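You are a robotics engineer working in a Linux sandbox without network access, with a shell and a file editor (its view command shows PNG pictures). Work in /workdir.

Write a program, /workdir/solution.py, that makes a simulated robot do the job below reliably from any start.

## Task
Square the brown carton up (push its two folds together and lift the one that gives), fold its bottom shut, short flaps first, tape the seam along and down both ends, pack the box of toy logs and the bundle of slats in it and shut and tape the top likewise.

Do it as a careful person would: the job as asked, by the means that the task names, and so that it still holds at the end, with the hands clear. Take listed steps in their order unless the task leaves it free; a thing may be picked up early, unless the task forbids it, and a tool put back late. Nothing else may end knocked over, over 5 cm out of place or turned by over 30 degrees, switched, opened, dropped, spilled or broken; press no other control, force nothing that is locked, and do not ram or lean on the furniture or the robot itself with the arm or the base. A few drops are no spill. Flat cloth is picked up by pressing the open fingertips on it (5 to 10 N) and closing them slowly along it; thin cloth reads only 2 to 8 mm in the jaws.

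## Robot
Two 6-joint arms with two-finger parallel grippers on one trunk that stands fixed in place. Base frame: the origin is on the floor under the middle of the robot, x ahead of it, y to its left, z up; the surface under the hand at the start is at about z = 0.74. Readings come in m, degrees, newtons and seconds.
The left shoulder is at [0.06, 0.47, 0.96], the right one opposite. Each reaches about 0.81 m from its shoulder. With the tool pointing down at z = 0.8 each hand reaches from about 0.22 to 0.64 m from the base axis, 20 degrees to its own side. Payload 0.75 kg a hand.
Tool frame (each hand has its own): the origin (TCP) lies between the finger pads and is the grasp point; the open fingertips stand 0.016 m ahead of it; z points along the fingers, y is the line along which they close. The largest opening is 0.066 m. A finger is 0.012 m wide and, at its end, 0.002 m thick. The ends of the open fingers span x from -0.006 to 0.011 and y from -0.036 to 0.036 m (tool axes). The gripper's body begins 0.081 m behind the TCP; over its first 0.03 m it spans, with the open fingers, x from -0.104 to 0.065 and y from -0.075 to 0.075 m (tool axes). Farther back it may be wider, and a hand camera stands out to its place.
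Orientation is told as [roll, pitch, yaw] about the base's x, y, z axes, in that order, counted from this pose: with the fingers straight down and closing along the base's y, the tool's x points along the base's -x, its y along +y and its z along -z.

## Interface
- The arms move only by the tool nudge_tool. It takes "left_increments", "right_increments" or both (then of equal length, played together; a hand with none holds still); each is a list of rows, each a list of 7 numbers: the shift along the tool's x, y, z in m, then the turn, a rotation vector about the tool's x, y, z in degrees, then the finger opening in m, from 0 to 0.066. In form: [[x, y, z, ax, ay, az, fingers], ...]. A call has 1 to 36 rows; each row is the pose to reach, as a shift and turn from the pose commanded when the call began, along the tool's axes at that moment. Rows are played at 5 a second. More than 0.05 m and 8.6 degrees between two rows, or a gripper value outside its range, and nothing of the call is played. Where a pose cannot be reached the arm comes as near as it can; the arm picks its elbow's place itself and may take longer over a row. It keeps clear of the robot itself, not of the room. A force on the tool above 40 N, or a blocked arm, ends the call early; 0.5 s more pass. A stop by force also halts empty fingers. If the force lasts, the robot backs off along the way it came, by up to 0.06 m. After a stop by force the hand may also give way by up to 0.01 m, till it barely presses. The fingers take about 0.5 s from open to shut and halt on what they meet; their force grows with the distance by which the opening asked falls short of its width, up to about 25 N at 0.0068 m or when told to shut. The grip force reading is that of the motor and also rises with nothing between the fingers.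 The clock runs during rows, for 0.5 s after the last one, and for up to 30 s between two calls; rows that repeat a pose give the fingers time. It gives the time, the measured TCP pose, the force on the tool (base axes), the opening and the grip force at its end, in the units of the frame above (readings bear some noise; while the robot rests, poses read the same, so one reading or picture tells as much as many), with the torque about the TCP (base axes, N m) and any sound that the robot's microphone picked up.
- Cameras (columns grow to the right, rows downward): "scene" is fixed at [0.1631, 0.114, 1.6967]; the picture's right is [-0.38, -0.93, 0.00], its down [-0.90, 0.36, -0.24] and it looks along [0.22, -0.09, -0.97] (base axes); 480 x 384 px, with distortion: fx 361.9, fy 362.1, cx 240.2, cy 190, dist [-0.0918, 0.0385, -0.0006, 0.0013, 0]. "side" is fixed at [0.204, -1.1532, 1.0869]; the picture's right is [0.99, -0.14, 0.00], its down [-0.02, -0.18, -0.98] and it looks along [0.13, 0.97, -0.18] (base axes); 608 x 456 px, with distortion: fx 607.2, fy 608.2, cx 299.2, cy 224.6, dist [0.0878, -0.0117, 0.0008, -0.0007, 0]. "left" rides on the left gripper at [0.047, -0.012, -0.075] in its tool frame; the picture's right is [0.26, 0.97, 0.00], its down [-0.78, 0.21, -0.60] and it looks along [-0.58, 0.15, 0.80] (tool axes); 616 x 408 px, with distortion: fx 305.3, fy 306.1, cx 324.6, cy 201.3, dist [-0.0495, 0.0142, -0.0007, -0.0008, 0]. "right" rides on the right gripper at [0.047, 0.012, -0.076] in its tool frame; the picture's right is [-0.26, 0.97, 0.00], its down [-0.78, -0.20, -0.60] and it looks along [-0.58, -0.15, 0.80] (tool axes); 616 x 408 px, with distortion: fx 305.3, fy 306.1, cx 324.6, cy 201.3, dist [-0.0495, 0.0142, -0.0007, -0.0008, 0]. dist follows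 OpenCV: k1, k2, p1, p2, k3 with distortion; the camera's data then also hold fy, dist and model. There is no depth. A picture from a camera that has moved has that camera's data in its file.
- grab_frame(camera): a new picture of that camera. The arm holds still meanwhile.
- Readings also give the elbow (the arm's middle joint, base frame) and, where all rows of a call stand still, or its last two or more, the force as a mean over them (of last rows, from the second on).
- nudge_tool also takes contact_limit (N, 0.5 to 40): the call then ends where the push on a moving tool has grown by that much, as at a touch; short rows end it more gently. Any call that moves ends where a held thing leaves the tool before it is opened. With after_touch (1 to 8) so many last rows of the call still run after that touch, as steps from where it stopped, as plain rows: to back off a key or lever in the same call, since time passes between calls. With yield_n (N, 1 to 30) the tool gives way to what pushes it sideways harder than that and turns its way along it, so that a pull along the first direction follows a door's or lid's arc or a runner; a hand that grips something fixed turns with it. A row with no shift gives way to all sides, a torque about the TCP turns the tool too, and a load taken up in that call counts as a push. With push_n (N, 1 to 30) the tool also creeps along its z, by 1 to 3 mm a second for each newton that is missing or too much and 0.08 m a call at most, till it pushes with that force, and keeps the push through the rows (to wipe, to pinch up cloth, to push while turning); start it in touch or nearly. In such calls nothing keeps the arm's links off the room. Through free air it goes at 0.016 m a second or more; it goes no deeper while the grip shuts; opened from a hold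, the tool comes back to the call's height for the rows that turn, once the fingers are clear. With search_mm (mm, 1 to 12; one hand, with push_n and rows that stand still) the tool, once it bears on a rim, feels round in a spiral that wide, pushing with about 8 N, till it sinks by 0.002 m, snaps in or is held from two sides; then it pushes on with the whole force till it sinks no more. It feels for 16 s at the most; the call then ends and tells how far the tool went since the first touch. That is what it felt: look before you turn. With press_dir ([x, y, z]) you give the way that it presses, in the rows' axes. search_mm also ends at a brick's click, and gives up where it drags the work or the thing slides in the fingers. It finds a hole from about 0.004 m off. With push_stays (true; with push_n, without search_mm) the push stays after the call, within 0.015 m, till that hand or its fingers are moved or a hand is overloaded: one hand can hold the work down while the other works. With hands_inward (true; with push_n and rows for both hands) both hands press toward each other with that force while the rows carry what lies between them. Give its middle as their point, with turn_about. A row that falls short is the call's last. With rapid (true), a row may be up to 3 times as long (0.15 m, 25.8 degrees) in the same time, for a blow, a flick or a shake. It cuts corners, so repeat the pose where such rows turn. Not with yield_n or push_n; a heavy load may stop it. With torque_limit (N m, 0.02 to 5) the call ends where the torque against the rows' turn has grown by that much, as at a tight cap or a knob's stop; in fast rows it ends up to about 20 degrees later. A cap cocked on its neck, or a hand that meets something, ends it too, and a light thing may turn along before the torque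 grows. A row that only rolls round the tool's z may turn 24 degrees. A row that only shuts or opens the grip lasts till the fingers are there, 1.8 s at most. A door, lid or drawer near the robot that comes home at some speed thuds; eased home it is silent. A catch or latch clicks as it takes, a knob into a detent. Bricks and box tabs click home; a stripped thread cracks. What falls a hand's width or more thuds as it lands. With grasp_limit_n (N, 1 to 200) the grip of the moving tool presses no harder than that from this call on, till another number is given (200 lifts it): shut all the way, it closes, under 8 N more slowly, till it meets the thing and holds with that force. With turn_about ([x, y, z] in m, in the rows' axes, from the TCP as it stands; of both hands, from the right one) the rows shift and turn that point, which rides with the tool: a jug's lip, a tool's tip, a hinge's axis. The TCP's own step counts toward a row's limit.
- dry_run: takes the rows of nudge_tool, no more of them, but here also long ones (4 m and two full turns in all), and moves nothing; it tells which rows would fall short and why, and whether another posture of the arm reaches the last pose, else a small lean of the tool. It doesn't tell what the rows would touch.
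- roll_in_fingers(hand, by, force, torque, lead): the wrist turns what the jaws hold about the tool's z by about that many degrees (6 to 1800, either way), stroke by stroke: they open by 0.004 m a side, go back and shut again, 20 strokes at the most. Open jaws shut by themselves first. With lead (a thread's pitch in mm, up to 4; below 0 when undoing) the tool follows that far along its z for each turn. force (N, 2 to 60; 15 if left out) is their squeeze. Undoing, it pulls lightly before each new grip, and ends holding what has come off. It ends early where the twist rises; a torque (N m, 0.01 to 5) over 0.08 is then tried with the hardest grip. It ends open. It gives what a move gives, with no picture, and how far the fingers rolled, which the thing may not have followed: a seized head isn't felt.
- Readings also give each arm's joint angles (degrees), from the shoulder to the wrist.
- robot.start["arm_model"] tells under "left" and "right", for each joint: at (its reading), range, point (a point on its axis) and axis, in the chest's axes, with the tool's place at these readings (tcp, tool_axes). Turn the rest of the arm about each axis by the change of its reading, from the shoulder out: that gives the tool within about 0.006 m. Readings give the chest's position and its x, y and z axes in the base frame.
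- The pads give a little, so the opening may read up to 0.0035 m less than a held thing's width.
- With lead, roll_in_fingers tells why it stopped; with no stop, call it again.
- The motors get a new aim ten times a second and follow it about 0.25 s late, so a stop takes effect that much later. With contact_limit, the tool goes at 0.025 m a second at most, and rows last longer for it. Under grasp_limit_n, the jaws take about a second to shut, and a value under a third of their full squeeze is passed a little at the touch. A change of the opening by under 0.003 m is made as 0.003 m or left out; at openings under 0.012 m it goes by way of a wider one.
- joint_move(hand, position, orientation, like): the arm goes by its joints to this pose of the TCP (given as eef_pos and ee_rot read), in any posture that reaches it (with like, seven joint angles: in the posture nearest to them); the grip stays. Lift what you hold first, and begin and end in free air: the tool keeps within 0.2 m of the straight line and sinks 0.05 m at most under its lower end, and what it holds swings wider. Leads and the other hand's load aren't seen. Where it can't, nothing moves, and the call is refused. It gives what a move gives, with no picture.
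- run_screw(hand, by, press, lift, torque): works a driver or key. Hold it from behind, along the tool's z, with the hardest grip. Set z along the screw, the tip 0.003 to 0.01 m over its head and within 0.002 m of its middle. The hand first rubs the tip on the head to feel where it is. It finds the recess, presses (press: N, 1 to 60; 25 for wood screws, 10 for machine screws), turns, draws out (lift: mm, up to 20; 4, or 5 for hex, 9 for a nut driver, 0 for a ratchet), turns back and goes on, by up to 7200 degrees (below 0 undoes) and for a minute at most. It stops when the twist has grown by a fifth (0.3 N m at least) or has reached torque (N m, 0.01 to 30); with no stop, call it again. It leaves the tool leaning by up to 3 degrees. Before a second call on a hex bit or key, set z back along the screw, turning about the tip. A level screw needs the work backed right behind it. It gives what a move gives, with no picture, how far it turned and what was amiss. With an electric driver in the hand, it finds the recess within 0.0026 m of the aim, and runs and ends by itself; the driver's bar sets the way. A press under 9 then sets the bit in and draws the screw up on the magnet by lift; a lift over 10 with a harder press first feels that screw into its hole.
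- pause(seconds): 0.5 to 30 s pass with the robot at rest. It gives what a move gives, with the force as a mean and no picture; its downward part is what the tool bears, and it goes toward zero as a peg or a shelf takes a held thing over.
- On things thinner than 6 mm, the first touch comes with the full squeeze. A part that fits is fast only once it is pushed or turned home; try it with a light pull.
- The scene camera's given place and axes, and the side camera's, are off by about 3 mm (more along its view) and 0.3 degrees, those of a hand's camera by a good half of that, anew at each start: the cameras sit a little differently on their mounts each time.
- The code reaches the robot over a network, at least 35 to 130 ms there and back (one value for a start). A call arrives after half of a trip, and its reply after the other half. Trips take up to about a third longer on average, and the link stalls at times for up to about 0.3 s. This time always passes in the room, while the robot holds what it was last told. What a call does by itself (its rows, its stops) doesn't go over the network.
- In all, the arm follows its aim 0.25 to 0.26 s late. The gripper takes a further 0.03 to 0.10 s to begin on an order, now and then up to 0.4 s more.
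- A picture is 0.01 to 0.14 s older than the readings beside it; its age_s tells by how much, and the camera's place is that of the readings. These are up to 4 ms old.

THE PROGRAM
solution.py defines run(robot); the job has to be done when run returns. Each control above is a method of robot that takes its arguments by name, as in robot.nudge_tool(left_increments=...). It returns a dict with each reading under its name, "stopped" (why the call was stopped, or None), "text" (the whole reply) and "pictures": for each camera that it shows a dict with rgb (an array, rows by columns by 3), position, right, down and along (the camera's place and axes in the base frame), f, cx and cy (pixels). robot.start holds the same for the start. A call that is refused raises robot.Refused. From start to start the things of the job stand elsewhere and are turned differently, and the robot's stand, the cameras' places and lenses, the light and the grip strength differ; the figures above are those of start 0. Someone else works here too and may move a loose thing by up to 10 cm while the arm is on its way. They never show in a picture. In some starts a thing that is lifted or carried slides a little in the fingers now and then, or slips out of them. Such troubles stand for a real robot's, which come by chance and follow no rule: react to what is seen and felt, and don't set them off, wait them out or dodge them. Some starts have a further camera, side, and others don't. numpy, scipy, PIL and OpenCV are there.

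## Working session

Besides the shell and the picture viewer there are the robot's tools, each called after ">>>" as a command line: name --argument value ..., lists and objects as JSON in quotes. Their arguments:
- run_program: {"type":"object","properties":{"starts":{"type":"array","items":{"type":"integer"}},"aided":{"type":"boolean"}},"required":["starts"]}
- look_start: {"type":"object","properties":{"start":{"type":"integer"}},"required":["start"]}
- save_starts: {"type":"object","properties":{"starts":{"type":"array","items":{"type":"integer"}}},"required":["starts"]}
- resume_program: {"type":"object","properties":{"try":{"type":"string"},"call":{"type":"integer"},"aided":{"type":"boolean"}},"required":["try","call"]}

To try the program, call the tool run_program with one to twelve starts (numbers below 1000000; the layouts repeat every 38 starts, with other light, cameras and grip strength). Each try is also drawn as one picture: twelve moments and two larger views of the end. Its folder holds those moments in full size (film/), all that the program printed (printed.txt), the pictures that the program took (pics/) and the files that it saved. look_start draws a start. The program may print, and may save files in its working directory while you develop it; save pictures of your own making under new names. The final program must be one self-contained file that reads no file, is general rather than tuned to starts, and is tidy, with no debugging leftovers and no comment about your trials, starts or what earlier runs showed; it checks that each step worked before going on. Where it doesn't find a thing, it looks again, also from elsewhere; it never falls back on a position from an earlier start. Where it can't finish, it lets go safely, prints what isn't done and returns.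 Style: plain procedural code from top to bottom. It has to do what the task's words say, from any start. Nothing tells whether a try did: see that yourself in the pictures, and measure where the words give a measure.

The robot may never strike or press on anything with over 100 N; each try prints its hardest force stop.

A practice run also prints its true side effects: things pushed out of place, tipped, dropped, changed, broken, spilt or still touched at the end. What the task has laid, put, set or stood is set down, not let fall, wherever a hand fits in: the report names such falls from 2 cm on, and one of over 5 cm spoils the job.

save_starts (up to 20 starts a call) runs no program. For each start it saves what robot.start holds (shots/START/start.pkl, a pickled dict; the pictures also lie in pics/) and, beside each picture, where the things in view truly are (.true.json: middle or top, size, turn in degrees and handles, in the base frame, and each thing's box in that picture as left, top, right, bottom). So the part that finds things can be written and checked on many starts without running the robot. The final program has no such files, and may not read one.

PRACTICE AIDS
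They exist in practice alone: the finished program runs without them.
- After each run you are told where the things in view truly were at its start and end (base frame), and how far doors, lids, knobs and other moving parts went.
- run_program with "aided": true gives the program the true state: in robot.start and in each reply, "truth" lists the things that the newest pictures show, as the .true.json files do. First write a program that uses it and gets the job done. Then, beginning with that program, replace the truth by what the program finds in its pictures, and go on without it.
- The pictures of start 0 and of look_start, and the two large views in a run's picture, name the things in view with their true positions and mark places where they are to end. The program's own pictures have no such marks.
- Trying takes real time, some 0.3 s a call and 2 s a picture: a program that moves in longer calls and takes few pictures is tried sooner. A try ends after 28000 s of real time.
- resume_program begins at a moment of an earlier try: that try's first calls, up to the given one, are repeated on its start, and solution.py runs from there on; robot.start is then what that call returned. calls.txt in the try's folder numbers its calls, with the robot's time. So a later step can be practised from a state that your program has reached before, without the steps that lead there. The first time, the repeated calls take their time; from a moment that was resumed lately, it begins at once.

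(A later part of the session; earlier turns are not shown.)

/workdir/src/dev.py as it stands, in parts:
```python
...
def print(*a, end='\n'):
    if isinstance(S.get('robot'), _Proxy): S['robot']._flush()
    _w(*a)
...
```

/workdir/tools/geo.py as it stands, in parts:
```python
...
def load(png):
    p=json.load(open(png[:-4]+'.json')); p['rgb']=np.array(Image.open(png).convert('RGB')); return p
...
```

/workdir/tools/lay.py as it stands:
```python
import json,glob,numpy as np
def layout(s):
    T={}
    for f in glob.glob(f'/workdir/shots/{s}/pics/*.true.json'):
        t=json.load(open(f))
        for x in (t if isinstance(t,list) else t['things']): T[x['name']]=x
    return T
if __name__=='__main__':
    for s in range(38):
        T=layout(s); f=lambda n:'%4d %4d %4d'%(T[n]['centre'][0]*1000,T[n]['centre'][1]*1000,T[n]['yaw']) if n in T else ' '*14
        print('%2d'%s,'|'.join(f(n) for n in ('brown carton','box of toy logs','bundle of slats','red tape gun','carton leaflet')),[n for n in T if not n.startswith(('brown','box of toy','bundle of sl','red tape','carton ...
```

```bash
cd /workdir && cat src/dev.py && cat tools/build.py && cat exp/m0.py && cat exp/n4.py && ls tools exp | tr '\n' ' '
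```

```text
import json as _js, pickle as _pk, base64 as _b64, copy as _copy, traceback as _tb, time as _time
np.set_printoptions(precision=4, suppress=True, linewidth=200)
_LOG = []
_OUT = open('log.txt', 'w')
def print(*a, end='\n'):
    if isinstance(S.get('robot'), _Proxy): S['robot']._flush()
    _w(*a)
def _w(*a):
    _OUT.write(' '.join(map(str, a)) + '\n'); _OUT.flush()
say = print
TRUTH = {}
def mm(v): return np.round(np.asarray(v) * 1000).astype(int)
class _Proxy:
    def __init__(s, robot, n0):
        s._r = robot; s._n = n0; s.start = robot.start; s.Refused = robot.Refused; s._pend = None; s._last = None
        s._truth(robot.start)
    def _truth(s, r):
        if 'truth' in r:
            TRUTH['_new'] = sorted(set([t['name'] for t in r['truth']] + (TRUTH.get('_new', []) if s._last == 'grab_frame' else [])))
            for t in r['truth']: TRUTH[t['name']] = t
    def _snap(s):
        if _LOG: _LOG[-1]['S'] = _copy.deepcopy({k: (None if k == 'views' else v) for k, v in S.items() if k != 'robot' and not k.startswith('_')}); _LOG[-1]['S'].pop('carton', 0)
    def _flush(s):
        if s._pend is None: return
        n, name, kw, r = s._pend; s._pend = None
        o = f"#{n} t{r['time_s']:.0f}"
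        for h in HANDS:
            if h + '_increments' in kw or kw.get('hand') == h or name == 'pause':
                p = S['at'][h][0]
                o += f" | {h[0]} {mm(p)} e{mm(p-S['cmd'][h][0])} a{gap(S['at'][h],S['cmd'][h])[1]:.1f} F{np.round(r[h+'_ft_force']).astype(int)} w{r[h+'_gripper_width']*1000:.1f}"
        known = ('time_s', 'left_', 'right_', 'chest', 'left joints', 'right joints', 'stops so far')
        ex = [l for l in r['text'].split('\n') if not l.startswith(known)]
        _w(o.replace('  ', ' ').replace('[ ', '['), *ex)
    def __getattr__(s, name):
        def f(**kw):
            s._snap(); s._flush()
            s._n += 1
            try: r = getattr(s._r, name)(**kw)
            except s.Refused as e:
                _w(f'#{s._n} REFUSED {name} {e}'); raise
            s._truth(r); s._last = name
            for c, pc in r.get('pictures', {}).items():
                cv2.imwrite(f'p{s._n:04d}_{c}.png', pc['rgb'][..., ::-1], [cv2.IMWRITE_PNG_COMPRESSION, 1])
                _js.dump({k: (np.asarray(v).tolist()) for k, v in pc.items() if k != 'rgb'}, open(f'p{s._n:04d}_{c}.json', 'w'))
            _LOG.append(dict(n=s._n, name=name, kw=kw, reply={k: v for k, v in r.items() if k not in ('pictures',)}))
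            if 'time_s' in r: s._pend = (s._n, name, kw, r)
            return r
        return f
_run = run
def experiment(robot): _run(robot)
def run(robot):
    px = _Proxy(robot, _RESUME[0] if _RESUME else 0)
    try:
        if _RESUME:
            S.update(_pk.loads(_b64.b64decode(_RESUME[1]))); S['robot'] = px
        experiment(px)
    except Exception:
        px._flush(); _w(_tb.format_exc())
    finally:
        px._snap(); px._flush()
        _pk.dump(_LOG, open('log.pkl', 'wb'))
def ang():
    o=''
    for n in sorted(TRUTH['_new'],key=lambda n:n.split()[-2:][::-1]):
        if n.endswith('flap') or n.endswith('left wall'): o+=' '+''.join(w[0] for w in n.split()[2:4])+'=%.0f'%TRUTH[n]['now']
    return o
def tr(tag=''):
    if not TRUTH: return say(tag)
    o=tag+ang()
    for k,v in ((' lt=-0',''),(' rt=-0',''),(' lt=0',''),(' rt=0',''),(' ft=0',''),(' bt=0',''),(' ft=-0',''),(' bt=-0',''),(' lb=90',''),(' rb=90',''),(' fb=90',''),(' bb=90','')): o=o.replace(k,v)
    c=true_carton()
    if c: o+=f" | C{mm(c[0])} y{c[1]:.0f}"
    say(o+others())
def true_carton():
    N=TRUTH.get('_new',[]); g=lambda n,k='centre':np.array(TRUTH[n][k],float)
    if 'brown carton' in N and 'brown carton back wall' in N:
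        c=(g('brown carton')+g('brown carton back wall'))/2
        ax=[g(n,'axis') for n in N if n.endswith('flap') and ('front' in n or 'back' in n)]
        if ax: return c,heading_of(ax[0])%180
    if 'brown carton left wall' in N and 'brown carton right wall' in N:
        a,b=g('brown carton left wall'),g('brown carton right wall'); return (a+b)/2,heading_of(a-b)%180
_WAS={}
def others():
    o=''
    for n in ('box of toy logs','bundle of slats','red tape gun','carton leaflet'):
        if n in TRUTH:
            t=TRUTH[n]; v=np.array([*mm(t['centre']),t['yaw'],t['tilt']]).astype(int)
            if n not in _WAS or np.abs(v-_WAS[n]).max()>3: o+=f' {n.split()[-1]}{v}'; _WAS[n]=v
    return o
def _ag():
    A=S.get('_agree'); return ' '.join('%d/%d/%d'%(100*r[1]/max(r[0],1),100*r[2]/max(r[0],1),100*r[4]/max(r[3],1)) for r in A)
_look=look
def look(camera):
    S['mount'].setdefault(camera,np.zeros(6)); v=_look(camera); v['n']=S['robot']._n; return v
def _pics(views): return 'pics %d-%d'%(views[0]['n'],views[-1]['n'])
_find_carton=find_carton
def find_carton(views,top=None):
    t0=_time.process_time(); c=_find_carton(views,top); o=f"  FIND carton{top or 0} {_pics(views)} [{_ag()}] {_time.process_time()-t0:.1f}s -> "
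    if c is None: o+='None'
    else:
        o+=f"{mm(c[0][:2])} y{c[1]:.0f} w{c.wall:.0f} f{np.round(c.flaps).astype(int)}"
        if TRUTH:
            t=true_carton() if top else (np.array(TRUTH['brown carton']['centre']),TRUTH['brown carton']['yaw'])
            if t: o+=f" err{mm(c[0]-t[0])[:2]} {wrap(c[1]-t[1],180):.1f}"
    tr(o+' ||'); return c
_find_thing=find_thing
def find_thing(views,name):
    c=_find_thing(views,name); o=f"  FIND {name.split()[-1]} {_pics(views)} [{_ag()}] -> "
    if c is None: o+='None'
    else:
        o+=f"{mm(c[0][:2])} y{c[1]:.0f}"
        t=TRUTH.get('red tape gun' if name==GUN else name)
        if t: o+=f" err{mm(c[0]-(t['handles'][0] if name==GUN else t['centre']))[:2]} {wrap(c[1]-t['yaw'],180):.1f}"
    say(o+others()); return c
_seen_inside=seen_inside
def seen_inside(views,box,name):
    r=_seen_inside(views,box,name); say(f"  INSIDE {name.split()[-1]} {_pics(views)} {np.round(np.sqrt(S['_agree'])*1000)} {r}"); return r
_note_grip=note_grip
def note_grip():
    _note_grip(); g,Rg=S['gun']; E=Rot.from_matrix(Rg@GUN_HANGING[1].T).as_rotvec(degrees=True); o=f"  GRIP pic {S['robot']._n} {mm(g)} {np.round(E,1)}"
    if 'red tape gun' in TRUTH.get('_new',[]):
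        t=TRUTH['red tape gun']; p,Rt=S['at']['right']; R=Rt@Rg.T; hp=np.array(t['handles'][0])
        d=R.T@(np.array(t['centre'])-hp); pry=heading_of(d)-10.8; piv=np.degrees(np.arctan2(d[2],d[0])); G=R@turn(UP,pry)@turn(Y,-piv)
        o+=f" true: pry {pry:.1f} piv {piv:.1f} roller err {mm(R.T@(p+R@(ROLLER-g)-hp-G@ROLLER))}"
    tr(o)
_get_bearings=get_bearings
def _logged(f):
    def g(*a):
        say('==',f.__name__,*[x for x in a if isinstance(x,(int,str))]); r=f(*a)
        if f is _get_bearings: say('cal %.2f'%S['_cal'][0],len(S['_cal'][1]),'work',mm(S['work'][0]),*(np.round(S['offset'][h],1) for h in HANDS))
        return r
    return g
STEPS=tuple((w,_logged(f),*a) for w,f,*a in STEPS)
def _sub(name):
    f=globals()[name]
    def g(*a,**k):
        say('--',name); return f(*a,**k)
    globals()[name]=g
for _n in 'drag_flat open_tube carry slide fold_short_flaps fold_long_flaps hold_flaps take_gun tape_seam lay_gun_down drag_goods let_go'.split(): _sub(_n)
CLOSEUPS=False
_roll_tape=roll_tape
def roll_tape(lid,*rows,**k):
    r=_roll_tape(lid,*rows,**k); R=S['at']['right'][1]@S['gun'][1].T; p=S['at']['right'][0]+R@(ROLLER-S['gun'][0])-lid[0]
    h=S['heard']; o=roller(true_lid(UPRIGHT if S['turned'] else INVERTED) or lid) if TAPEPICS else 'read %s'%mm([p@level(lid[1]),p@level(lid[1]-90),p[2]])
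    say('>>',*np.round(rows[-1]).astype(int),'|',h,'|',o); return r
TAPEPICS=False
_lay=lay_gun_down
def lay_gun_down():
    _lay()
    if CLOSEUPS: closeups()
def closeups():
    top=UPRIGHT if S['turned'] else INVERTED
    box=find_carton(survey(),top)
    if box is None: return
    lid=raised(box,TABLE+top/1000)
    for h in HANDS:
        for row in ((215,0,10,66,62),(200,0,10,66,72),(190,0,20,66,80),(180,0,20,66,86)):
            p=from_end(h,lid,*row); path=[shifted(p,UP*0.08),p]
            if reaches(h,path,2) and clearance(hand_points(path),'carton')>-0.03:
                try:
                    jump(h,*path); move(**{h:p}); look(h); say(f"  CLOSEUP {top} {h} {S['robot']._n}"); move(**{h:path[0]})
                except Unfinished as e: say('closeup',e)
                break
def roller(lid,cam='scene'):
    """true roller position in the lid's axes"""
    cam and look(cam); t=TRUTH['red tape gun']; hp=np.array(t['handles'][0]); R=S['at']['right'][1]@S['gun'][1].T
    d=R.T@(np.array(t['centre'])-hp); pry=heading_of(d)-10.8; piv=np.degrees(np.arctan2(d[2],d[0]))
    G=R@turn(UP,pry)@turn(Y,-piv); c,yaw=lid; f=lambda p:mm([(p-c)@level(yaw),(p-c)@level(yaw-90),(p-c)[2]])
    lean=np.degrees(np.arctan2(-G[:,0]@level(yaw),-G[2,0]))
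    return f"roller {f(hp+G@ROLLER)} read {f(S['at']['right'][0]+R@(ROLLER-S['gun'][0]))} lean {lean:.0f} pry {pry:.0f} piv {piv:.0f}"
def true_lid(top):
    c=true_carton(); return (np.array([c[0][0],c[0][1],TABLE+top/1000+0.002]),c[1]) if c else None
def stepper(lid,top):
    def go(*rows,pic=True,step=0.005):
        S['heard']=''; move(right=[gun_pose(lid,*r) for r in rows],step=step,swing=3); h=S['heard']; o=''
        if pic:
            look('scene'); t=true_lid(top); o=roller(t or lid,None)+(' L%s'%mm((t[0]-lid[0])@turn(UP,lid[1]))[:2] if t else '')
        say('>>',*np.round(rows[-1]).astype(int),'|',h,'|',o); return h
    return go
def rd(lid):
    R=S['at']['right'][1]@S['gun'][1].T; p=S['at']['right'][0]+R@(ROLLER-S['gun'][0])-lid[0]; return p@level(lid[1])*1000
import sys,pickle,base64,glob,os
# build.py exp.py [try call]
src=''.join(open(f).read() for f in open('src/parts').read().split())
res='None'
if len(sys.argv)>2:
    d=glob.glob(f'runs/{int(sys.argv[2]):03d}_*')[0] if sys.argv[2].isdigit() else 'runs/'+sys.argv[2]
    L=pickle.load(open(d+'/log.pkl','rb'))
    n=int(sys.argv[3]) if len(sys.argv)>3 else L[-1]['n']
    e=[x for x in L if x['n']==n][0]
    res=repr((n,base64.b64encode(pickle.dumps(e['S'])).decode()))
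    open('.resume','w').write(os.path.basename(d)[:3])
    print('resume',os.path.basename(d),n)
open('solution.py','w').write(src+f'_RESUME={res}\n'+open('src/dev.py').read()+open(sys.argv[1]).read())
compile(open('solution.py').read(),'solution.py','exec')
CLOSEUPS=True
def spin_true():
    N=TRUTH['_new']; g=lambda n:np.array(TRUTH['brown carton'+n]['centre'])
    for a,b in ((' front top flap',''),(' back top flap',' back wall'),(' left top flap',' left wall'),(' right top flap',' right wall'),('',' front bottom flap')):
        if 'brown carton'+a in N and 'brown carton'+b in N and a:
            v=unit(g(a)-g(b)); return np.degrees(np.arctan2(v@level(125-90),-v[2]))
def experiment(robot):
    box=(np.array([0.352,-0.145,TABLE]),131.)
    start, goal = raised(box, TABLE + 0.111), raised(S["packing"], TABLE + 0.054)
    paths=carrying_paths(start, goal, (182, -2), (-40, 40), TABLE + 0.195, -6)
    for k in range(3,16):
        both(lambda h: paths[h][k], step=0.012, swing=5)
        look('scene'); look('left')
        if k in (3,6,8,10,12): look('side')
        tr(f'k{k} want {184*(k-3)/12:.0f} true {spin_true()}')
exp: e1.py e10.py e11.py e12.py e13.py e14.py e15.py e16.py e17.py e18.py e19.py e2.py e20.py e21.py e22.py e23.py e24.py e25.py e26.py e27.py e28.py e29.py e3.py e30.py e31.py e32.py e33.py e34.py e35.py e36.py e4.py e5.py e6.py e7.py e8.py e9.py f1.py f2.py f3.py f4.py f5.py f6.py f7.py g1.py g2.py g3.py g4.py g5.py g6.py g7.py h1.py i1.py j1.py j2.py j3.py j4.py j5.py k1.py k2.py m0.py m1.py m2.py m3.py n1.py n2.py n3.py n4.py p1.py p2.py p3.py p4.py  tools: build.py cal.pkl col.py comp.py data.py design.py env.py ev.py ev1.py ev2.py ev3.py ev4.py fake.py fakeall.sh fk.py front.json front.py geo.py goods.py gunview.py kin.py lay.py leaf.py leaf2.py leaf3.py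 leafref.png lg.sh lidv.py load.py mont.py o1.py pick.py place.py plan.py r1.py r2.py r3.py reach1.py reach2.py sec.sh servo.py servo2.py servo3.py servo4.py show.py span.py srch.py srch10.py srch11.py srch2.py srch3.py srch4.py srch5.py srch6.py srch7.py srch8.py srch9.py stiff.py stiff2.py sum.py tab.py tapechk.py tcal.py top.py tp.sh walls.py 
```

```bash
cd /workdir && cat tools/sum.py | head -40; ls runs | tail -40 | tr '\n' ' '; python3 tools/sum.py 089 | cut -c1-400
```

```text
import sys,glob,re
for d in sorted(glob.glob(f'/workdir/runs/{int(sys.argv[1]):03d}_*'),key=lambda d:int(d.split('start')[1])):
    L=open(d+'/log.txt').read().split('\n'); st=''.join(dict(get_bearings='B',square_up='S',close_side='C',turn_over='T',splay_flaps='F',pack='P')[l.split()[1]] for l in L if l.startswith('=='))
    t=[m[1] for l in L for m in [re.match(r'#\d+ t(\d+)',l)] if m][-1]
    print(d.split('_')[-1],st,f't{t}',*[l[:22] for l in L if l.startswith('cal')][:1],' '.join(l[3:] for l in L if l.startswith(('-- drag','-- slide','-- hold'))),'DONE' if any(l.startswith('The carton') for l in L) else 'FAIL')
    step=''
    for l in L:
        if l.startswith('--') and 'let_go' not in l or l.startswith('=='): step=l
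        if l.startswith(('Trouble','Not')) or 'REFUSED' in l or re.match(r'\w*Error',l): print('     ',step[3:],':',l[:170])
067_start9 068_start0 069_start0 070_start0 071_start0 072_start0 073_start0 074_start0 075_start0 076_start0 077_start5 078_start5 079_start5 080_start32 081_start2 081_start32 082_start2 083_start2 084_start2 085_start2 086_start32 087_start32 088_start32 089_start0 089_start10 089_start15 089_start18 089_start20 089_start28 089_start32 089_start33 089_start4 089_start5 089_start7 089_start9 090_start5 091_start2 092_start2 093_start2 094_start2 start0 BSSSCCTTTTTTTT t486 cal 0.16 36 work [ 362 slide slide slide slide slide slide slide FAIL
      carry : Trouble: stopped in row 23 (left hand): the force on the tool passed its limit at 40 N (the readings are from after the stop); the commanded pose is now the measured one
      carry : Trouble: the carton has been moved
      carry : Trouble: the carton has been moved
      carry : Trouble: the carton has been moved
      carry : Trouble: the carton has been moved
      carry : Trouble: the carton has been moved
      carry : Trouble: the carton has been moved
      carry : Trouble: the carton has been moved
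      carry : Not done: turning it over, spreading its top flaps, packing the toy logs, packing the slats, shutting and taping its top
start4 BSSSSCCTTFFPPPPPCCC t659 cal 0.14 36 work [ 362 drag_flat drag_goods slide DONE
      lay_gun_down : Trouble: stopped in row 7 (right hand): the held thing left the tool; the commanded pose is now the measured one
start5 BSSSCCTTFFFFFFFF t561 cal 0.15 36 work [ 362 slide slide slide slide FAIL
      carry : Not done: spreading its top flaps, packing the toy logs, packing the slats, shutting and taping its top
start7 BSSSSCCTTTFFPPPPCCCCC t925 cal 0.15 36 work [ 362 drag_flat slide slide hold_flaps hold_flaps DONE
      take_gun : Trouble: the right hand can't reach the tape gun's place
      tape_seam : #337 REFUSED joint_move it found no way there; nothing moved
      tape_seam : #338 REFUSED joint_move it found no way there; nothing moved
      tape_seam : Trouble: the right arm finds no way to [ 0.554 -0.338  1.058]
start9 BSSSSSSSSCCCCCCCC t931 cal 0.15 36 work [ 362 drag_flat drag_flat hold_flaps slide hold_flaps hold_flaps hold_flaps slide hold_flaps FAIL
      take_gun : Trouble: the tape gun can't be picked up
      take_gun : Trouble: the tape gun can't be picked up
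      take_gun : Trouble: the tape gun can't be picked up
      take_gun : Trouble: the tape gun can't be picked up
      take_gun : Trouble: the tape gun can't be picked up
      take_gun : Trouble: the tape gun can't be picked up
      take_gun : Not done: shutting and taping its bottom, turning it over, spreading its top flaps, packing the toy logs, packing the slats, shutting and taping its top
start10 BSSSSSSSS t238 cal 0.15 36 work [ 390 drag_flat drag_flat drag_flat FAIL
      square_up : Trouble: there is no room to square the carton up
      drag_flat : Trouble: the left hand can't reach [ 0.498 -0.071  0.876] and go on from there
      square_up : Trouble: there is no room to square the carton up
      square_up : Not done: squaring the carton up, shutting and taping its bottom, turning it over, spreading its top flaps, packing the toy logs, packing the slats, shutting and taping i
start15 BSSSSCCCCCCCC t871 cal 0.18 36 work [ 362 drag_flat slide hold_flaps hold_flaps slide hold_flaps slide hold_flaps FAIL
      tape_seam : Trouble: the tape hasn't taken hold
      tape_seam : Trouble: the tape hasn't taken hold
      tape_seam : Trouble: the tape hasn't taken hold
      tape_seam : Trouble while letting go: stopped in row 3 (right hand): the arm was blocked; the commanded pose is now the measured one
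      lay_gun_down : Trouble while letting go: stopped in row 8 (right hand): the force on the tool passed its limit at 40 N (the readings are from after the stop); the commanded pose is now 
      lay_gun_down : Not done: shutting and taping its bottom, turning it over, spreading its top flaps, packing the toy logs, packing the slats, shutting and taping its top
start18 BSSSCCTTTFFPPPPPCCCCCCCC t1116 cal 0.16 36 work [ 362 slide slide hold_flaps slide hold_flaps slide hold_flaps slide FAIL
      tape_seam : Trouble: the tape hasn't taken hold
      pack bundle of slats 50 : Trouble: stopped in row 6 (left hand): the held thing left the tool; the commanded pose is now the measured one
      tape_seam : Trouble: the tape hasn't taken hold
      lay_gun_down : Trouble: stopped in row 2 (right hand): the force on the tool passed its limit at 40 N (the readings are from after the stop); the commanded pose is now the measured one
      carry : Not done: shutting and taping its top
start20 BSSSSSSSS t256 cal 0.16 36 work [ 386  FAIL
      open_tube : Trouble: stopped in row 5 (right hand): the force on the tool passed its limit at 40 N (the readings are from after the stop); the commanded pose is now the measured one
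      open_tube : Trouble: stopped in row 5 (right hand): the force on the tool passed its limit at 40 N (the readings are from after the stop); the commanded pose is now the measured one
      open_tube : Trouble: stopped in row 5 (right hand): the force on the tool passed its limit at 40 N (the readings are from after the stop); the commanded pose is now the measured one
      open_tube : Trouble: stopped in row 5 (right hand): the force on the tool passed its limit at 40 N (the readings are from after the stop); the commanded pose is now the measured one
      open_tube : Trouble: stopped in row 5 (right hand): the force on the tool passed its limit at 40 N (the readings are from after the stop); the commanded pose is now the measured one
      open_tube : Trouble: stopped in row 5 (right hand): the force on the tool passed its limit at 40 N (the readings are from after the stop); the commanded pose is now the measured one
      open_tube : Trouble: stopped in row 5 (right hand): the force on the tool passed its limit at 45 N (the readings are from after the stop); the commanded pose is now the measured one
      open_tube : Trouble: stopped in row 5 (right hand): the force on the tool passed its limit at 42 N (the readings are from after the stop); the commanded pose is now the measured one
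      open_tube : Not done: squaring the carton up, shutting and taping its bottom, turning it over, spreading its top flaps, packing the toy logs, packing the slats, shutting and taping i
start28 BSSSCCTTFFPPPPPCCC t731 cal 0.14 36 work [ 362 drag_goods slide DONE
start32 BSSSCCCCCCCC t263 cal 0.14 36 work [ 395 slide slide slide slide slide slide slide FAIL
      fold_long_flaps : Trouble: stopped in row 5 (right hand): the force on the tool passed its limit at 42 N (the readings are from after the stop); the commanded pose is now the measured one
      carry : Trouble: the right hand can't reach [ 0.413 -0.308  1.006] and go on from there
      carry : Trouble: the right hand can't reach [ 0.414 -0.307  1.006] and go on from there
      carry : Trouble: the right hand can't reach [ 0.414 -0.309  1.006] and go on from there
      carry : Trouble: the right hand can't reach [ 0.413 -0.308  1.006] and go on from there
      carry : Trouble: the right hand can't reach [ 0.414 -0.309  1.006] and go on from there
      carry : Trouble: the right hand can't reach [ 0.414 -0.308  1.006] and go on from there
      carry : Trouble: the right hand can't reach [ 0.413 -0.308  1.006] and go on from there
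      carry : Not done: shutting and taping its bottom, turning it over, spreading its top flaps, packing the toy logs, packing the slats, shutting and taping its top
start33 BSSSSSSCCTTTTFFFPPPPPCCCC t895 cal 0.14 36 work [ 362 slide slide drag_goods slide hold_flaps DONE
      open_tube : Trouble: stopped in row 5 (right hand): the force on the tool passed its limit at 41 N (the readings are from after the stop); the commanded pose is now the measured one
      open_tube : Trouble: stopped in row 5 (right hand): the force on the tool passed its limit at 47 N (the readings are from after the stop); the commanded pose is now the measured one
      open_tube : Trouble: stopped in row 5 (right hand): the force on the tool passed its limit at 45 N (the readings are from after the stop); the commanded pose is now the measured one
      carry : Trouble: stopped in row 24 (left hand): the force on the tool passed its limit at 40 N (the readings are from after the stop); the commanded pose is now the measured one
      take_gun : Trouble: the right hand can't reach the tape gun's place
```

```bash
cd /workdir && for s in 0 5 33 4 7 18 28; do echo "== start $s"; awk '/^== turn_over/{f=1} /^== splay/{c++} f&&c<2' runs/089_start$s/log.txt | grep -E "FIND carton|Trouble|^--" | head -8 | cut -c1-230; done
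```

```text
== start 0
  FIND carton162 pics 137-139 [86/2/0 95/1/5 93/2/2] 1.5s -> [ 354 -143] y131 w94 f[90 90 91] err[3 0] -0.9 || | C[ 351 -143  856] y132
-- carry
Trouble: stopped in row 23 (left hand): the force on the tool passed its limit at 40 N (the readings are from after the stop); the commanded pose is now the measured one
-- let_go
  FIND carton162 pics 157-159 [93/2/17 93/3/19 89/2/21] 1.4s -> [453 -62] y123 w86 f[92 93 90] err[40 13] 5.2 || bt=-1 lw=92 | C[413 -74 814] y117
-- slide
-- carry
Trouble: the carton has been moved
== start 5
  FIND carton162 pics 142-144 [76/0/0 95/0/4 96/0/1] 1.8s -> [ 352 -145] y131 w92 f[86 88 92] err[0 0] 0.2 || | C[ 353 -145  856] y131
-- carry
  FIND carton92 pics 161-163 [97/0/0 93/3/13 92/1/2] 1.4s -> [403 -68] y126 w89 f[ 7 -6  9] err[27 16] 0.8 || | C[376 -84 814] y125
  FIND carton92 pics 161-163 [97/0/0 93/3/13 92/1/2] 1.3s -> [403 -68] y126 w89 f[ 7 -6  9] err[27 16] 0.8 || | C[376 -84 814] y125
-- slide
-- carry
== start 33
  FIND carton162 pics 180-182 [85/1/0 95/0/4 94/1/0] 1.7s -> [ 352 -138] y132 w93 f[85 87 92] err[-3  3] 0.8 || | C[ 355 -140  856] y131
-- carry
Trouble: stopped in row 24 (left hand): the force on the tool passed its limit at 40 N (the readings are from after the stop); the commanded pose is now the measured one
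-- let_go
  FIND carton162 pics 200-202 [93/3/0 92/4/8 93/1/5] 1.7s -> [405 -83] y116 w89 f[86 92 92] err[30 16] 2.0 || | C[375 -98 814] y113
-- slide
-- carry
  FIND carton162 pics 217-219 [93/4/0 87/2/3 92/1/1] 1.6s -> [ 363 -142] y133 w88 f[86 91 91] err[23 23] -0.4 || rt=2 | C[ 340 -165  814] y133
== start 4
  FIND carton162 pics 153-155 [80/1/0 94/1/4 93/0/2] 1.4s -> [ 350 -139] y132 w93 f[89 86 91] err[ 1 -1] 0.6 || | C[ 349 -138  856] y131
-- carry
  FIND carton92 pics 172-174 [94/0/0 94/0/6 95/1/4] 1.6s -> [360 -93] y118 w88 f[2 1 1] || bt=-1 ft=1
  FIND carton92 pics 172-174 [94/0/0 94/0/6 95/1/4] 1.5s -> [360 -93] y118 w88 f[2 1 1] || bt=-1 ft=1
== start 7
  FIND carton162 pics 178-180 [93/0/0 93/1/0 96/0/5] 1.5s -> [335  18] y73 w89 f[86 89 89] err[0 0] -1.0 || lt=1 lw=87 | C[335  18 856] y74
-- slide
-- carry
  FIND carton162 pics 195-197 [94/0/0 95/1/7 96/0/4] 1.7s -> [ 363 -137] y135 w87 f[90 90 90] err[ 3 -2] -0.6 || rt=-1 | C[ 360 -134  856] y136
-- carry
  FIND carton92 pics 214-216 [91/1/0 92/2/4 96/0/2] 1.7s -> [363 -89] y117 w89 f[ 0 -1  0] || ft=1 lt=1 rt=-1
  FIND carton92 pics 214-216 [91/1/0 92/2/4 96/0/2] 1.6s -> [363 -89] y117 w89 f[ 0 -1  0] || ft=1 lt=1 rt=-1
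== start 18
  FIND carton162 pics 123-125 [78/2/0 95/1/4 82/0/1] 1.6s -> [ 338 -169] y144 w92 f[90 90 92] err[ 2 -1] 0.9 || ft=1 | C[ 336 -168  856] y143
-- slide
-- carry
  FIND carton162 pics 140-142 [80/2/0 95/1/4 95/1/1] 1.7s -> [ 362 -134] y132 w93 f[85 92 89] err[2 0] 0.8 || | C[ 360 -134  856] y131
-- carry
  FIND carton92 pics 159-161 [87/1/0 93/1/6 96/1/0] 1.8s -> [361 -90] y119 w88 f[1 0 0] || ft=1
  FIND carton92 pics 159-161 [87/1/0 93/1/6 96/1/0] 1.9s -> [361 -90] y119 w88 f[1 0 0] || ft=1
== start 28
  FIND carton162 pics 150-152 [94/1/0 94/1/5 96/1/0] 1.5s -> [ 351 -142] y132 w92 f[85 91 91] err[0 3] 0.5 || | C[ 351 -145  856] y131
-- carry
  FIND carton92 pics 169-171 [93/2/0 91/2/4 96/1/0] 1.8s -> [360 -91] y117 w89 f[-1  1  1] || ft=1
  FIND carton92 pics 169-171 [93/2/0 91/2/4 96/1/0] 1.8s -> [360 -91] y117 w89 f[-1  1  1] || ft=1
```

```bash
cd /workdir && for s in 0 5 28; do echo "== start $s"; awk '/^== turn_over/{f=1} f' runs/089_start$s/log.txt | head -22 | cut -c1-200; done
```

```text
== start 0
== turn_over
  FIND carton162 pics 137-139 [86/2/0 95/1/5 93/2/2] 1.5s -> [ 354 -143] y131 w94 f[90 90 91] err[3 0] -0.9 || | C[ 351 -143  856] y132
-- carry
#140 t310 | l [262 -29 1015] e[3 0 13] a1.8 F[0 0 2] w65.9
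#141 t311 | l [259 -27 1011] e[0 1 9] a0.9 F[-1 2 2] w0.0
#142 t314 | r [455 -259 1007] e[0 -1 9] a1.4 F[-6 -2 0] w65.9
#143 t315 | r [455 -258 1005] e[0 -1 7] a1.1 F[-4 -2 1] w65.9
#147 t318 | l [260 -27 863] e[1 1 1] a0.2 F[1 -2 4] w0.0 | r [455 -258 858] e[0 0 0] a0.5 F[2 0 2] w65.9
#148 t320 | l [279 -55 862] e[-4 1 0] a0.6 F[-13 23 10] w0.0 | r [439 -243 858] e[8 -13  1] a1.4 F[18 -10 -3] w65.9
#149 t328 | l [309 -8 937] e[-3 2 -8] a1.1 F[-1 1 -5] w0.0 | r [427 -221 938] e[9 -12  1] a2.0 F[-3 -12  3] w65.9
#150 t332 | l [319 15 939] e[1 4 -7] a0.9 F[2 3 -5] w0.0 | r [424 -204 945] e[9 -15 -3] a1.5 F[14 -10 -1] w65.9
#151 t337 | l [318 13 825] e[0 0 -1] a0.1 F[3 -5 -3] w0.0 | r [425 -205 828] e[0 0 0] a0.1 F[3 1 -4] w65.9 stopped in row 23 (left hand): the force on the tool passed its limit at 40 N (the readings a
Trouble: stopped in row 23 (left hand): the force on the tool passed its limit at 40 N (the readings are from after the stop); the commanded pose is now the measured one
-- let_go
#152 t341 | r [430 -215 1063] e[0 0 3] a0.3 F[1 1 -4] w65.9
#153 t345 | l [317  26 1060] e[1 1 0] a0.5 F[0 -1 -4] w0.0
== turn_over
#154 t349 | l [357 271 1184] e[-3 1 4] a0.9 F[-8 5 -8] w0.0
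#155 t350 | l [357 271 1184] e[-3 1 4] a0.7 F[-8 5 -9] w65.7
#156 t352 | r [459 -390 1153] e[-1 0 3] a0.4 F[-10 -2 -7] w65.9
  FIND carton162 pics 157-159 [93/2/17 93/3/19 89/2/21] 1.4s -> [453 -62] y123 w86 f[92 93 90] err[40 13] 5.2 || bt=-1 lw=92 | C[413 -74 814] y117
-- slide
== start 5
== turn_over
  FIND carton162 pics 142-144 [76/0/0 95/0/4 96/0/1] 1.8s -> [ 352 -145] y131 w92 f[86 88 92] err[0 0] 0.2 || | C[ 353 -145  856] y131
-- carry
#145 t332 | l [260 -29 1015] e[2 0 13] a1.7 F[-1 0 2] w66.0
#146 t334 | l [258 -29 1014] e[1 0 12] a1.4 F[-1 1 2] w0.0
#147 t336 | r [452 -262 1008] e[0 -2 11] a1.5 F[0 0 3] w66.0
#148 t337 | r [452 -262 1008] e[0 -2 10] a1.5 F[-1 0 2] w66.0
#152 t340 | l [257 -28 863] e[-1 2 1] a0.2 F[1 -1 4] w0.0 | r [453 -260 860] e[1 0 2] a0.2 F[1 0 4] w66.0
#153 t342 | l [276 -56 864] e[-5 1 2] a0.6 F[-16 28 11] w0.0 | r [437 -249 858] e[9 -17  0] a2.0 F[20 -13 -2] w66.0
#154 t350 | l [310 -8 943] e[-2 2 -2] a0.5 F[-1 2 0] w0.0 | r [427 -225 936] e[10 -15 -1] a2.1 F[-2 -13  0] w66.0
#155 t354 | l [314 12 939] e[-4 0 -7] a1.2 F[0 -1 1] w0.0 | r [425 -201 946] e[10 -12 -3] a2.6 F[16 -6 -2] w66.0
#156 t361 | l [302 44 805] e[0 1 -2] a0.3 F[5 -6 -6] w0.0 | r [431 -222 810] e[0 0 2] a0.2 F[-7 -2 3] w66.0
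#157 t363 | l [304  43 1005] e[3 0 -2] a0.7 F[1 -1 -5] w0.0 | r [432 -224 1009] e[1 -2 1] a0.2 F[2 1 -4] w66.0
== turn_over
#158 t366 | l [357 272 1185] e[-3 2 5] a1.1 F[-8 5 -8] w0.0
#159 t368 | l [357 272 1184] e[-3 2 4] a1.1 F[0 0 1] w66.0
#160 t370 | r [458 -388 1152] e[-2 2 2] a0.3 F[-10  0 -7] w66.0
  FIND carton92 pics 161-163 [97/0/0 93/3/13 92/1/2] 1.4s -> [403 -68] y126 w89 f[ 7 -6  9] err[27 16] 0.8 || | C[376 -84 814] y125
== splay_flaps
  FIND carton92 pics 161-163 [97/0/0 93/3/13 92/1/2] 1.3s -> [403 -68] y126 w89 f[ 7 -6  9] err[27 16] 0.8 || | C[376 -84 814] y125
-- slide
-- carry
== start 28
== turn_over
  FIND carton162 pics 150-152 [94/1/0 94/1/5 96/1/0] 1.5s -> [ 351 -142] y132 w92 f[85 91 91] err[0 3] 0.5 || | C[ 351 -145  856] y131
-- carry
#153 t342 | l [257 -29 1015] e[3 -1 13] a1.8 F[1 -1 2] w65.9
#154 t343 | l [254 -29 1013] e[0 0 11] a1.3 F[1 1 2] w0.0
#155 t346 | r [453 -256 1008] e[1 -1 10] a1.6 F[1 -2 4] w65.8
#156 t346 | r [453 -256 1008] e[0 -1 10] a1.5 F[0 -1 3] w65.8
#160 t350 | l [255 -28 863] e[1 0 1] a0.3 F[2 -3 3] w0.0 | r [451 -256 857] e[-1 0 -1] a0.3 F[-2 -1 4] w65.8
#161 t352 | l [273 -54 861] e[-6 2 0] a0.5 F[-16 28  9] w0.0 | r [437 -244 858] e[9 -16  1] a1.7 F[20 -12 -2] w65.9
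#162 t360 | l [307 -7 937] e[-3 3 -9] a1.3 F[-1 4 -5] w0.0 | r [428 -224 939] e[11 -15  1] a2.2 F[0 -14  3] w65.9
#163 t364 | l [321 16 938] e[3 5 -8] a1.1 F[2 6 -4] w0.0 | r [425 -207 944] e[10 -18 -5] a1.9 F[15 -12 -2] w65.9
#164 t371 | l [302 43 806] e[0 0 0] a0.3 F[5 -8 -7] w0.0 | r [432 -222 809] e[1 0 1] a0.2 F[-7 -1 3] w65.8
#165 t373 | l [304  46 1005] e[2 2 -1] a0.6 F[0 0 -5] w0.0 | r [432 -224 1008] e[1 -1 1] a0.4 F[0 0 -4] w65.8
== turn_over
#166 t377 | l [358 271 1182] e[-2 1 2] a0.8 F[-8 4 -9] w0.0
#167 t378 | l [358 271 1184] e[-2 1 4] a0.8 F[-1 0 2] w65.9
#168 t380 | r [460 -391 1150] e[0 -1 0] a0.4 F[-11 -1 -8] w65.8
  FIND carton92 pics 169-171 [93/2/0 91/2/4 96/1/0] 1.8s -> [360 -91] y117 w89 f[-1  1  1] || ft=1
== splay_flaps
  FIND carton92 pics 169-171 [93/2/0 91/2/4 96/1/0] 1.8s -> [360 -91] y117 w89 f[-1  1  1] || ft=1
#172 t386 | l [334  68 1002] e[0 1 2] a0.1 F[1 -1 5] w0.0
#173 t388 | r [385 -249 1001] e[0 0 1] a0.3 F[1 0 3] w0.0
```

```bash
cd /workdir && python3 - <<'E'
import pickle
L=pickle.load(open('runs/089_start5/log.pkl','rb'))
for n in (142,161):
    e=[x for x in L if x['n']==n][0]
    for t in e['reply']['truth']:
        if 'brown' in t['name']: print(n,{k:v for k,v in t.items() if k not in('box',)})
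E
```

```text
142 {'name': 'brown carton', 'centre': [0.3, -0.194, 0.856], 'size': [0.21, 0.091, 0.004], 'yaw': -49.0, 'tilt': 90, 'foot_top_z': [0.811, 0.902]}
142 {'name': 'brown carton inside', 'top': [0.355, -0.147, 0.896], 'size': [0.198, 0.128], 'yaw': -49.0}
142 {'name': 'brown carton right bottom flap', 'centre': [0.398, -0.2, 0.898], 'handles': [[0.363, -0.195, 0.898]], 'moves': 'turns', 'axis': [-0.73, -0.68, 0.0], 'pivot': [0.422, -0.226, 0.898], 'now': 89.9, 'shut_open': [90.0, 0.0]}
142 {'name': 'brown carton right wall', 'centre': [0.422, -0.226, 0.856], 'moves': 'turns', 'axis': [0.0, 0.0, 1.0], 'pivot': [0.37, -0.272, 0.856], 'now': 92.2, 'shut_open': [90.0, 0.0]}
142 {'name': 'brown carton front bottom flap', 'centre': [0.327, -0.17, 0.902], 'handles': [[0.326, -0.127, 0.902]], 'moves': 'turns', 'axis': [-0.65, 0.76, 0.0], 'pivot': [0.3, -0.194, 0.902], 'now': 90.2, 'shut_open': [90.0, 0.0]}
142 {'name': 'brown carton back bottom flap', 'centre': [0.378, -0.119, 0.902], 'handles': [[0.38, -0.163, 0.902]], 'moves': 'turns', 'axis': [0.65, -0.76, 0.0], 'pivot': [0.405, -0.096, 0.902], 'now': 90.3, 'shut_open': [90.0, 0.0]}
142 {'name': 'brown carton right top flap', 'centre': [0.422, -0.226, 0.779], 'handles': [[0.422, -0.226, 0.752]], 'moves': 'turns', 'axis': [0.73, 0.68, 0.0], 'pivot': [0.422, -0.226, 0.815], 'now': -0.0, 'shut_open': [90.0, 0.0]}
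142 {'name': 'brown carton back wall', 'centre': [0.405, -0.096, 0.856], 'moves': 'turns', 'axis': [0.0, 0.0, 1.0], 'pivot': [0.472, -0.177, 0.856], 'now': 87.8, 'shut_open': [90.0, 0.0]}
142 {'name': 'brown carton left bottom flap', 'centre': [0.308, -0.09, 0.898], 'handles': [[0.342, -0.095, 0.898]], 'moves': 'turns', 'axis': [0.73, 0.68, 0.0], 'pivot': [0.283, -0.064, 0.898], 'now': 89.9, 'shut_open': [90.0, 0.0]}
161 {'name': 'brown carton', 'centre': [0.378, -0.087, 0.742], 'size': [0.21, 0.091, 0.004], 'yaw': -55.0, 'tilt': 0, 'foot_top_z': [0.74, 0.743]}
161 {'name': 'brown carton inside', 'top': [0.345, -0.11, 0.813], 'size': [0.198, 0.128], 'yaw': -55.0}
161 {'name': 'brown carton right wall', 'centre': [0.438, -0.172, 0.814], 'moves': 'turns', 'axis': [-0.82, -0.58, 0.0], 'pivot': [0.438, -0.173, 0.743], 'now': 92.1, 'shut_open': [90.0, 0.0]}
161 {'name': 'brown carton right bottom flap', 'centre': [0.383, -0.167, 0.812], 'handles': [[0.368, -0.146, 0.789]], 'moves': 'turns', 'axis': [0.02, -0.03, -1.0], 'pivot': [0.404, -0.196, 0.814], 'now': 89.8, 'shut_open': [90.0, 0.0]}
161 {'name': 'brown carton back wall', 'centre': [0.375, -0.082, 0.885], 'moves': 'turns', 'axis': [-0.82, -0.58, 0.0], 'pivot': [0.435, -0.168, 0.883], 'now': 87.9, 'shut_open': [90.0, 0.0]}
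161 {'name': 'brown carton back bottom flap', 'centre': [0.337, -0.109, 0.85], 'handles': [[0.357, -0.137, 0.822]], 'moves': 'turns', 'axis': [0.58, -0.82, 0.0], 'pivot': [0.337, -0.109, 0.885], 'now': 90.1, 'shut_open': [90.0, 0.0]}
161 {'name': 'brown carton right top flap', 'centre': [0.501, -0.127, 0.814], 'handles': [[0.523, -0.112, 0.814]], 'moves': 'turns', 'axis': [-0.02, 0.03, 1.0], 'pivot': [0.472, -0.148, 0.814], 'now': -0.0, 'shut_open': [90.0, 0.0]}
161 {'name': 'brown carton left top flap', 'centre': [0.378, 0.047, 0.814], 'handles': [[0.4, 0.063, 0.814]], 'moves': 'turns', 'axis': [0.02, -0.03, -1.0], 'pivot': [0.349, 0.027, 0.814], 'now': -0.0, 'shut_open': [90.0, 0.0]}
161 {'name': 'brown carton back top flap', 'centre': [0.441, -0.036, 0.886], 'handles': [[0.463, -0.02, 0.886]], 'moves': 'turns', 'axis': [-0.58, 0.82, 0.0], 'pivot': [0.412, -0.056, 0.885], 'now': -0.5, 'shut_open': [90.0, 0.0]}
```

```bash
cd /workdir && cat tools/env.py tools/r3.py; cat tools/data.py | head -60
```

```text
import sys,pickle,os,numpy as np
sys.path.insert(0,'/workdir/tools')
from lay import layout
np.set_printoptions(precision=3,suppress=True,linewidth=200)
G=globals()
exec(''.join(open('/workdir/'+f).read() for f in open('/workdir/src/parts').read().split()))
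class R0: start=pickle.load(open('/workdir/shots/2/start.pkl','rb'))
def setup(n):
    begin(R0); T={**layout(2),'red tape gun':layout(8)['red tape gun'],**layout(n)}
    if os.path.exists('/workdir/tools/extra.pkl'): T.update(pickle.load(open('/workdir/tools/extra.pkl','rb')).get(n,{}))
    t=T['carton leaflet']; ax=turn(UP,t['yaw']+90)@LEAFLET_AXES
    S['things']['leaflet']=(np.array(t['centre'])+ax[:,2]*-0.02,ax,np.array([.44,.33,.1]))
    for name in SIZES: note_thing(name,(np.array(T[name]['centre']),T[name]['yaw']))
    note_thing(GUN,(np.array(T['red tape gun']['handles'][0]),T['red tape gun']['yaw']))
    S['work']=(np.array([0.362,-0.138,TABLE]),134); S['gun']=GUN_HANGING
    t=T['brown carton']; return T,(np.array([*t['centre'][:2],0.74]),t['yaw']%180)
def mm(v): return np.round(np.asarray(v)*1000).astype(int)
def near(points):
    d={n:(np.abs((points-c)@a)-s/2).max(1).min() for n,(c,a,s) in S['things'].items()}; k=min(d,key=d.get); return '%s%d'%(k[-5:],d[k]*1000)
def room(h,path):
    q=posture(h,path,-1)
    if q is None: return 'X'
    w=follow(h,q,path); m=np.minimum(w-JOINT_LOW,JOINT_HIGH-w).min(0); P=[forward(h,x) for x in w]; pts=hand_points(P)
    return 'q%d:%d v%d span%d deck%d'%(m.argmin()+1,m.min(),np.abs(np.diff(w,axis=0)).max(),606-1000*max(np.linalg.norm(p-HAND*R[:,2]-shoulder(h)) for p,R in P),np.maximum(pts[:,0]-0.175,pts[:,2]-0.83).min()*1000)
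from env import *
setup(2)
for work in ((0.345,-0.147,128),(0.352,-0.142,131),(0.362,-0.138,134),(0.362,-0.13,138),(0.378,-0.138,134),(0.395,-0.145,134),(0.395,-0.145,130),(0.405,-0.14,138)):
  print(work,*[room('right',taping_path((np.array([*work[:2],TABLE+top/1000+0.002]),work[2]))) for top in (92,162)],sep=' | ')
"""offline data set: views + truth at each FIND of the runs given"""
import sys,pickle,os,re,glob,json,numpy as np,cv2
np.set_printoptions(precision=3,suppress=True,linewidth=200)
G=globals()
exec(''.join(open('/workdir/'+f).read() for f in open('/workdir/src/parts').read().split()))
def load_view(d,e):
    f=glob.glob(f"{d}/p{e['n']:04d}_*.png")[0]; cam=f[:-4].split('_')[-1]; pc=json.load(open(f[:-4]+'.json')); pc['rgb']=cv2.imread(f)[...,::-1].copy()
    class R:
        def grab_frame(s,camera): return dict(pictures={camera:pc})
    S.update(e['S']); S['robot']=R(); S['mount'].setdefault('side',np.zeros(6)); v=look(cam); v['n']=e['n']; return v
_L={}
def log(d):
    if d not in _L: _L[d]={e['n']:e for e in pickle.load(open(d+'/log.pkl','rb'))}
    return _L[d]
def truth_at(d,a,b):
    T={}; new=set()
    for n,e in log(d).items():
        if n>b: break
        for t in e['reply'].get('truth',[]):
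            T[t['name']]=t
            if n>=a: new.add(t['name'])
    T['_new']=new; return T
def finds(pat,shape=None):
    for d in sorted(glob.glob('/workdir/runs/'+pat)):
        for m in re.finditer(r'FIND (\w+) pics (\d+)-(\d+)',open(d+'/log.txt').read()):
            if shape is None or m[1] in shape.split():
                a,b=int(m[2]),int(m[3]); yield os.path.basename(d),m[1],a,b
def case(d,a,b):
    d='/workdir/runs/'+d; L=log(d)
    return [load_view(d,L[n]) for n in range(a,b+1) if L[n]['name']=='grab_frame'],truth_at(d,a,b)
def tile(ims,cols,size=(400,280),path='/workdir/v/a.png'):
    out=[]
    for im in ims:
        k=min(size[0]/im.shape[1],size[1]/im.shape[0]); r=cv2.resize(im,None,fx=k,fy=k,interpolation=cv2.INTER_AREA if k<1 else cv2.INTER_LINEAR)
        if r.ndim==2: r=np.dstack([r]*3)
        c=np.zeros((size[1],size[0],3),np.uint8); c[:r.shape[0],:r.shape[1]]=r[:size[1],:size[0]]; out.append(c)
    while len(out)%cols: out.append(out[0]*0)
    cv2.imwrite(path,np.vstack([np.hstack(out[i:i+cols]) for i in range(0,len(out),cols)])[...,::-1])
def label(im,t):
    im=im.copy(); cv2.putText(im,t,(5,22),0,0.7,(0,0,0),4); cv2.putText(im,t,(5,22),0,0.7,(255,255,0),2); return im
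def mm(v): return np.round(np.asarray(v)*1000).astype(int)
```

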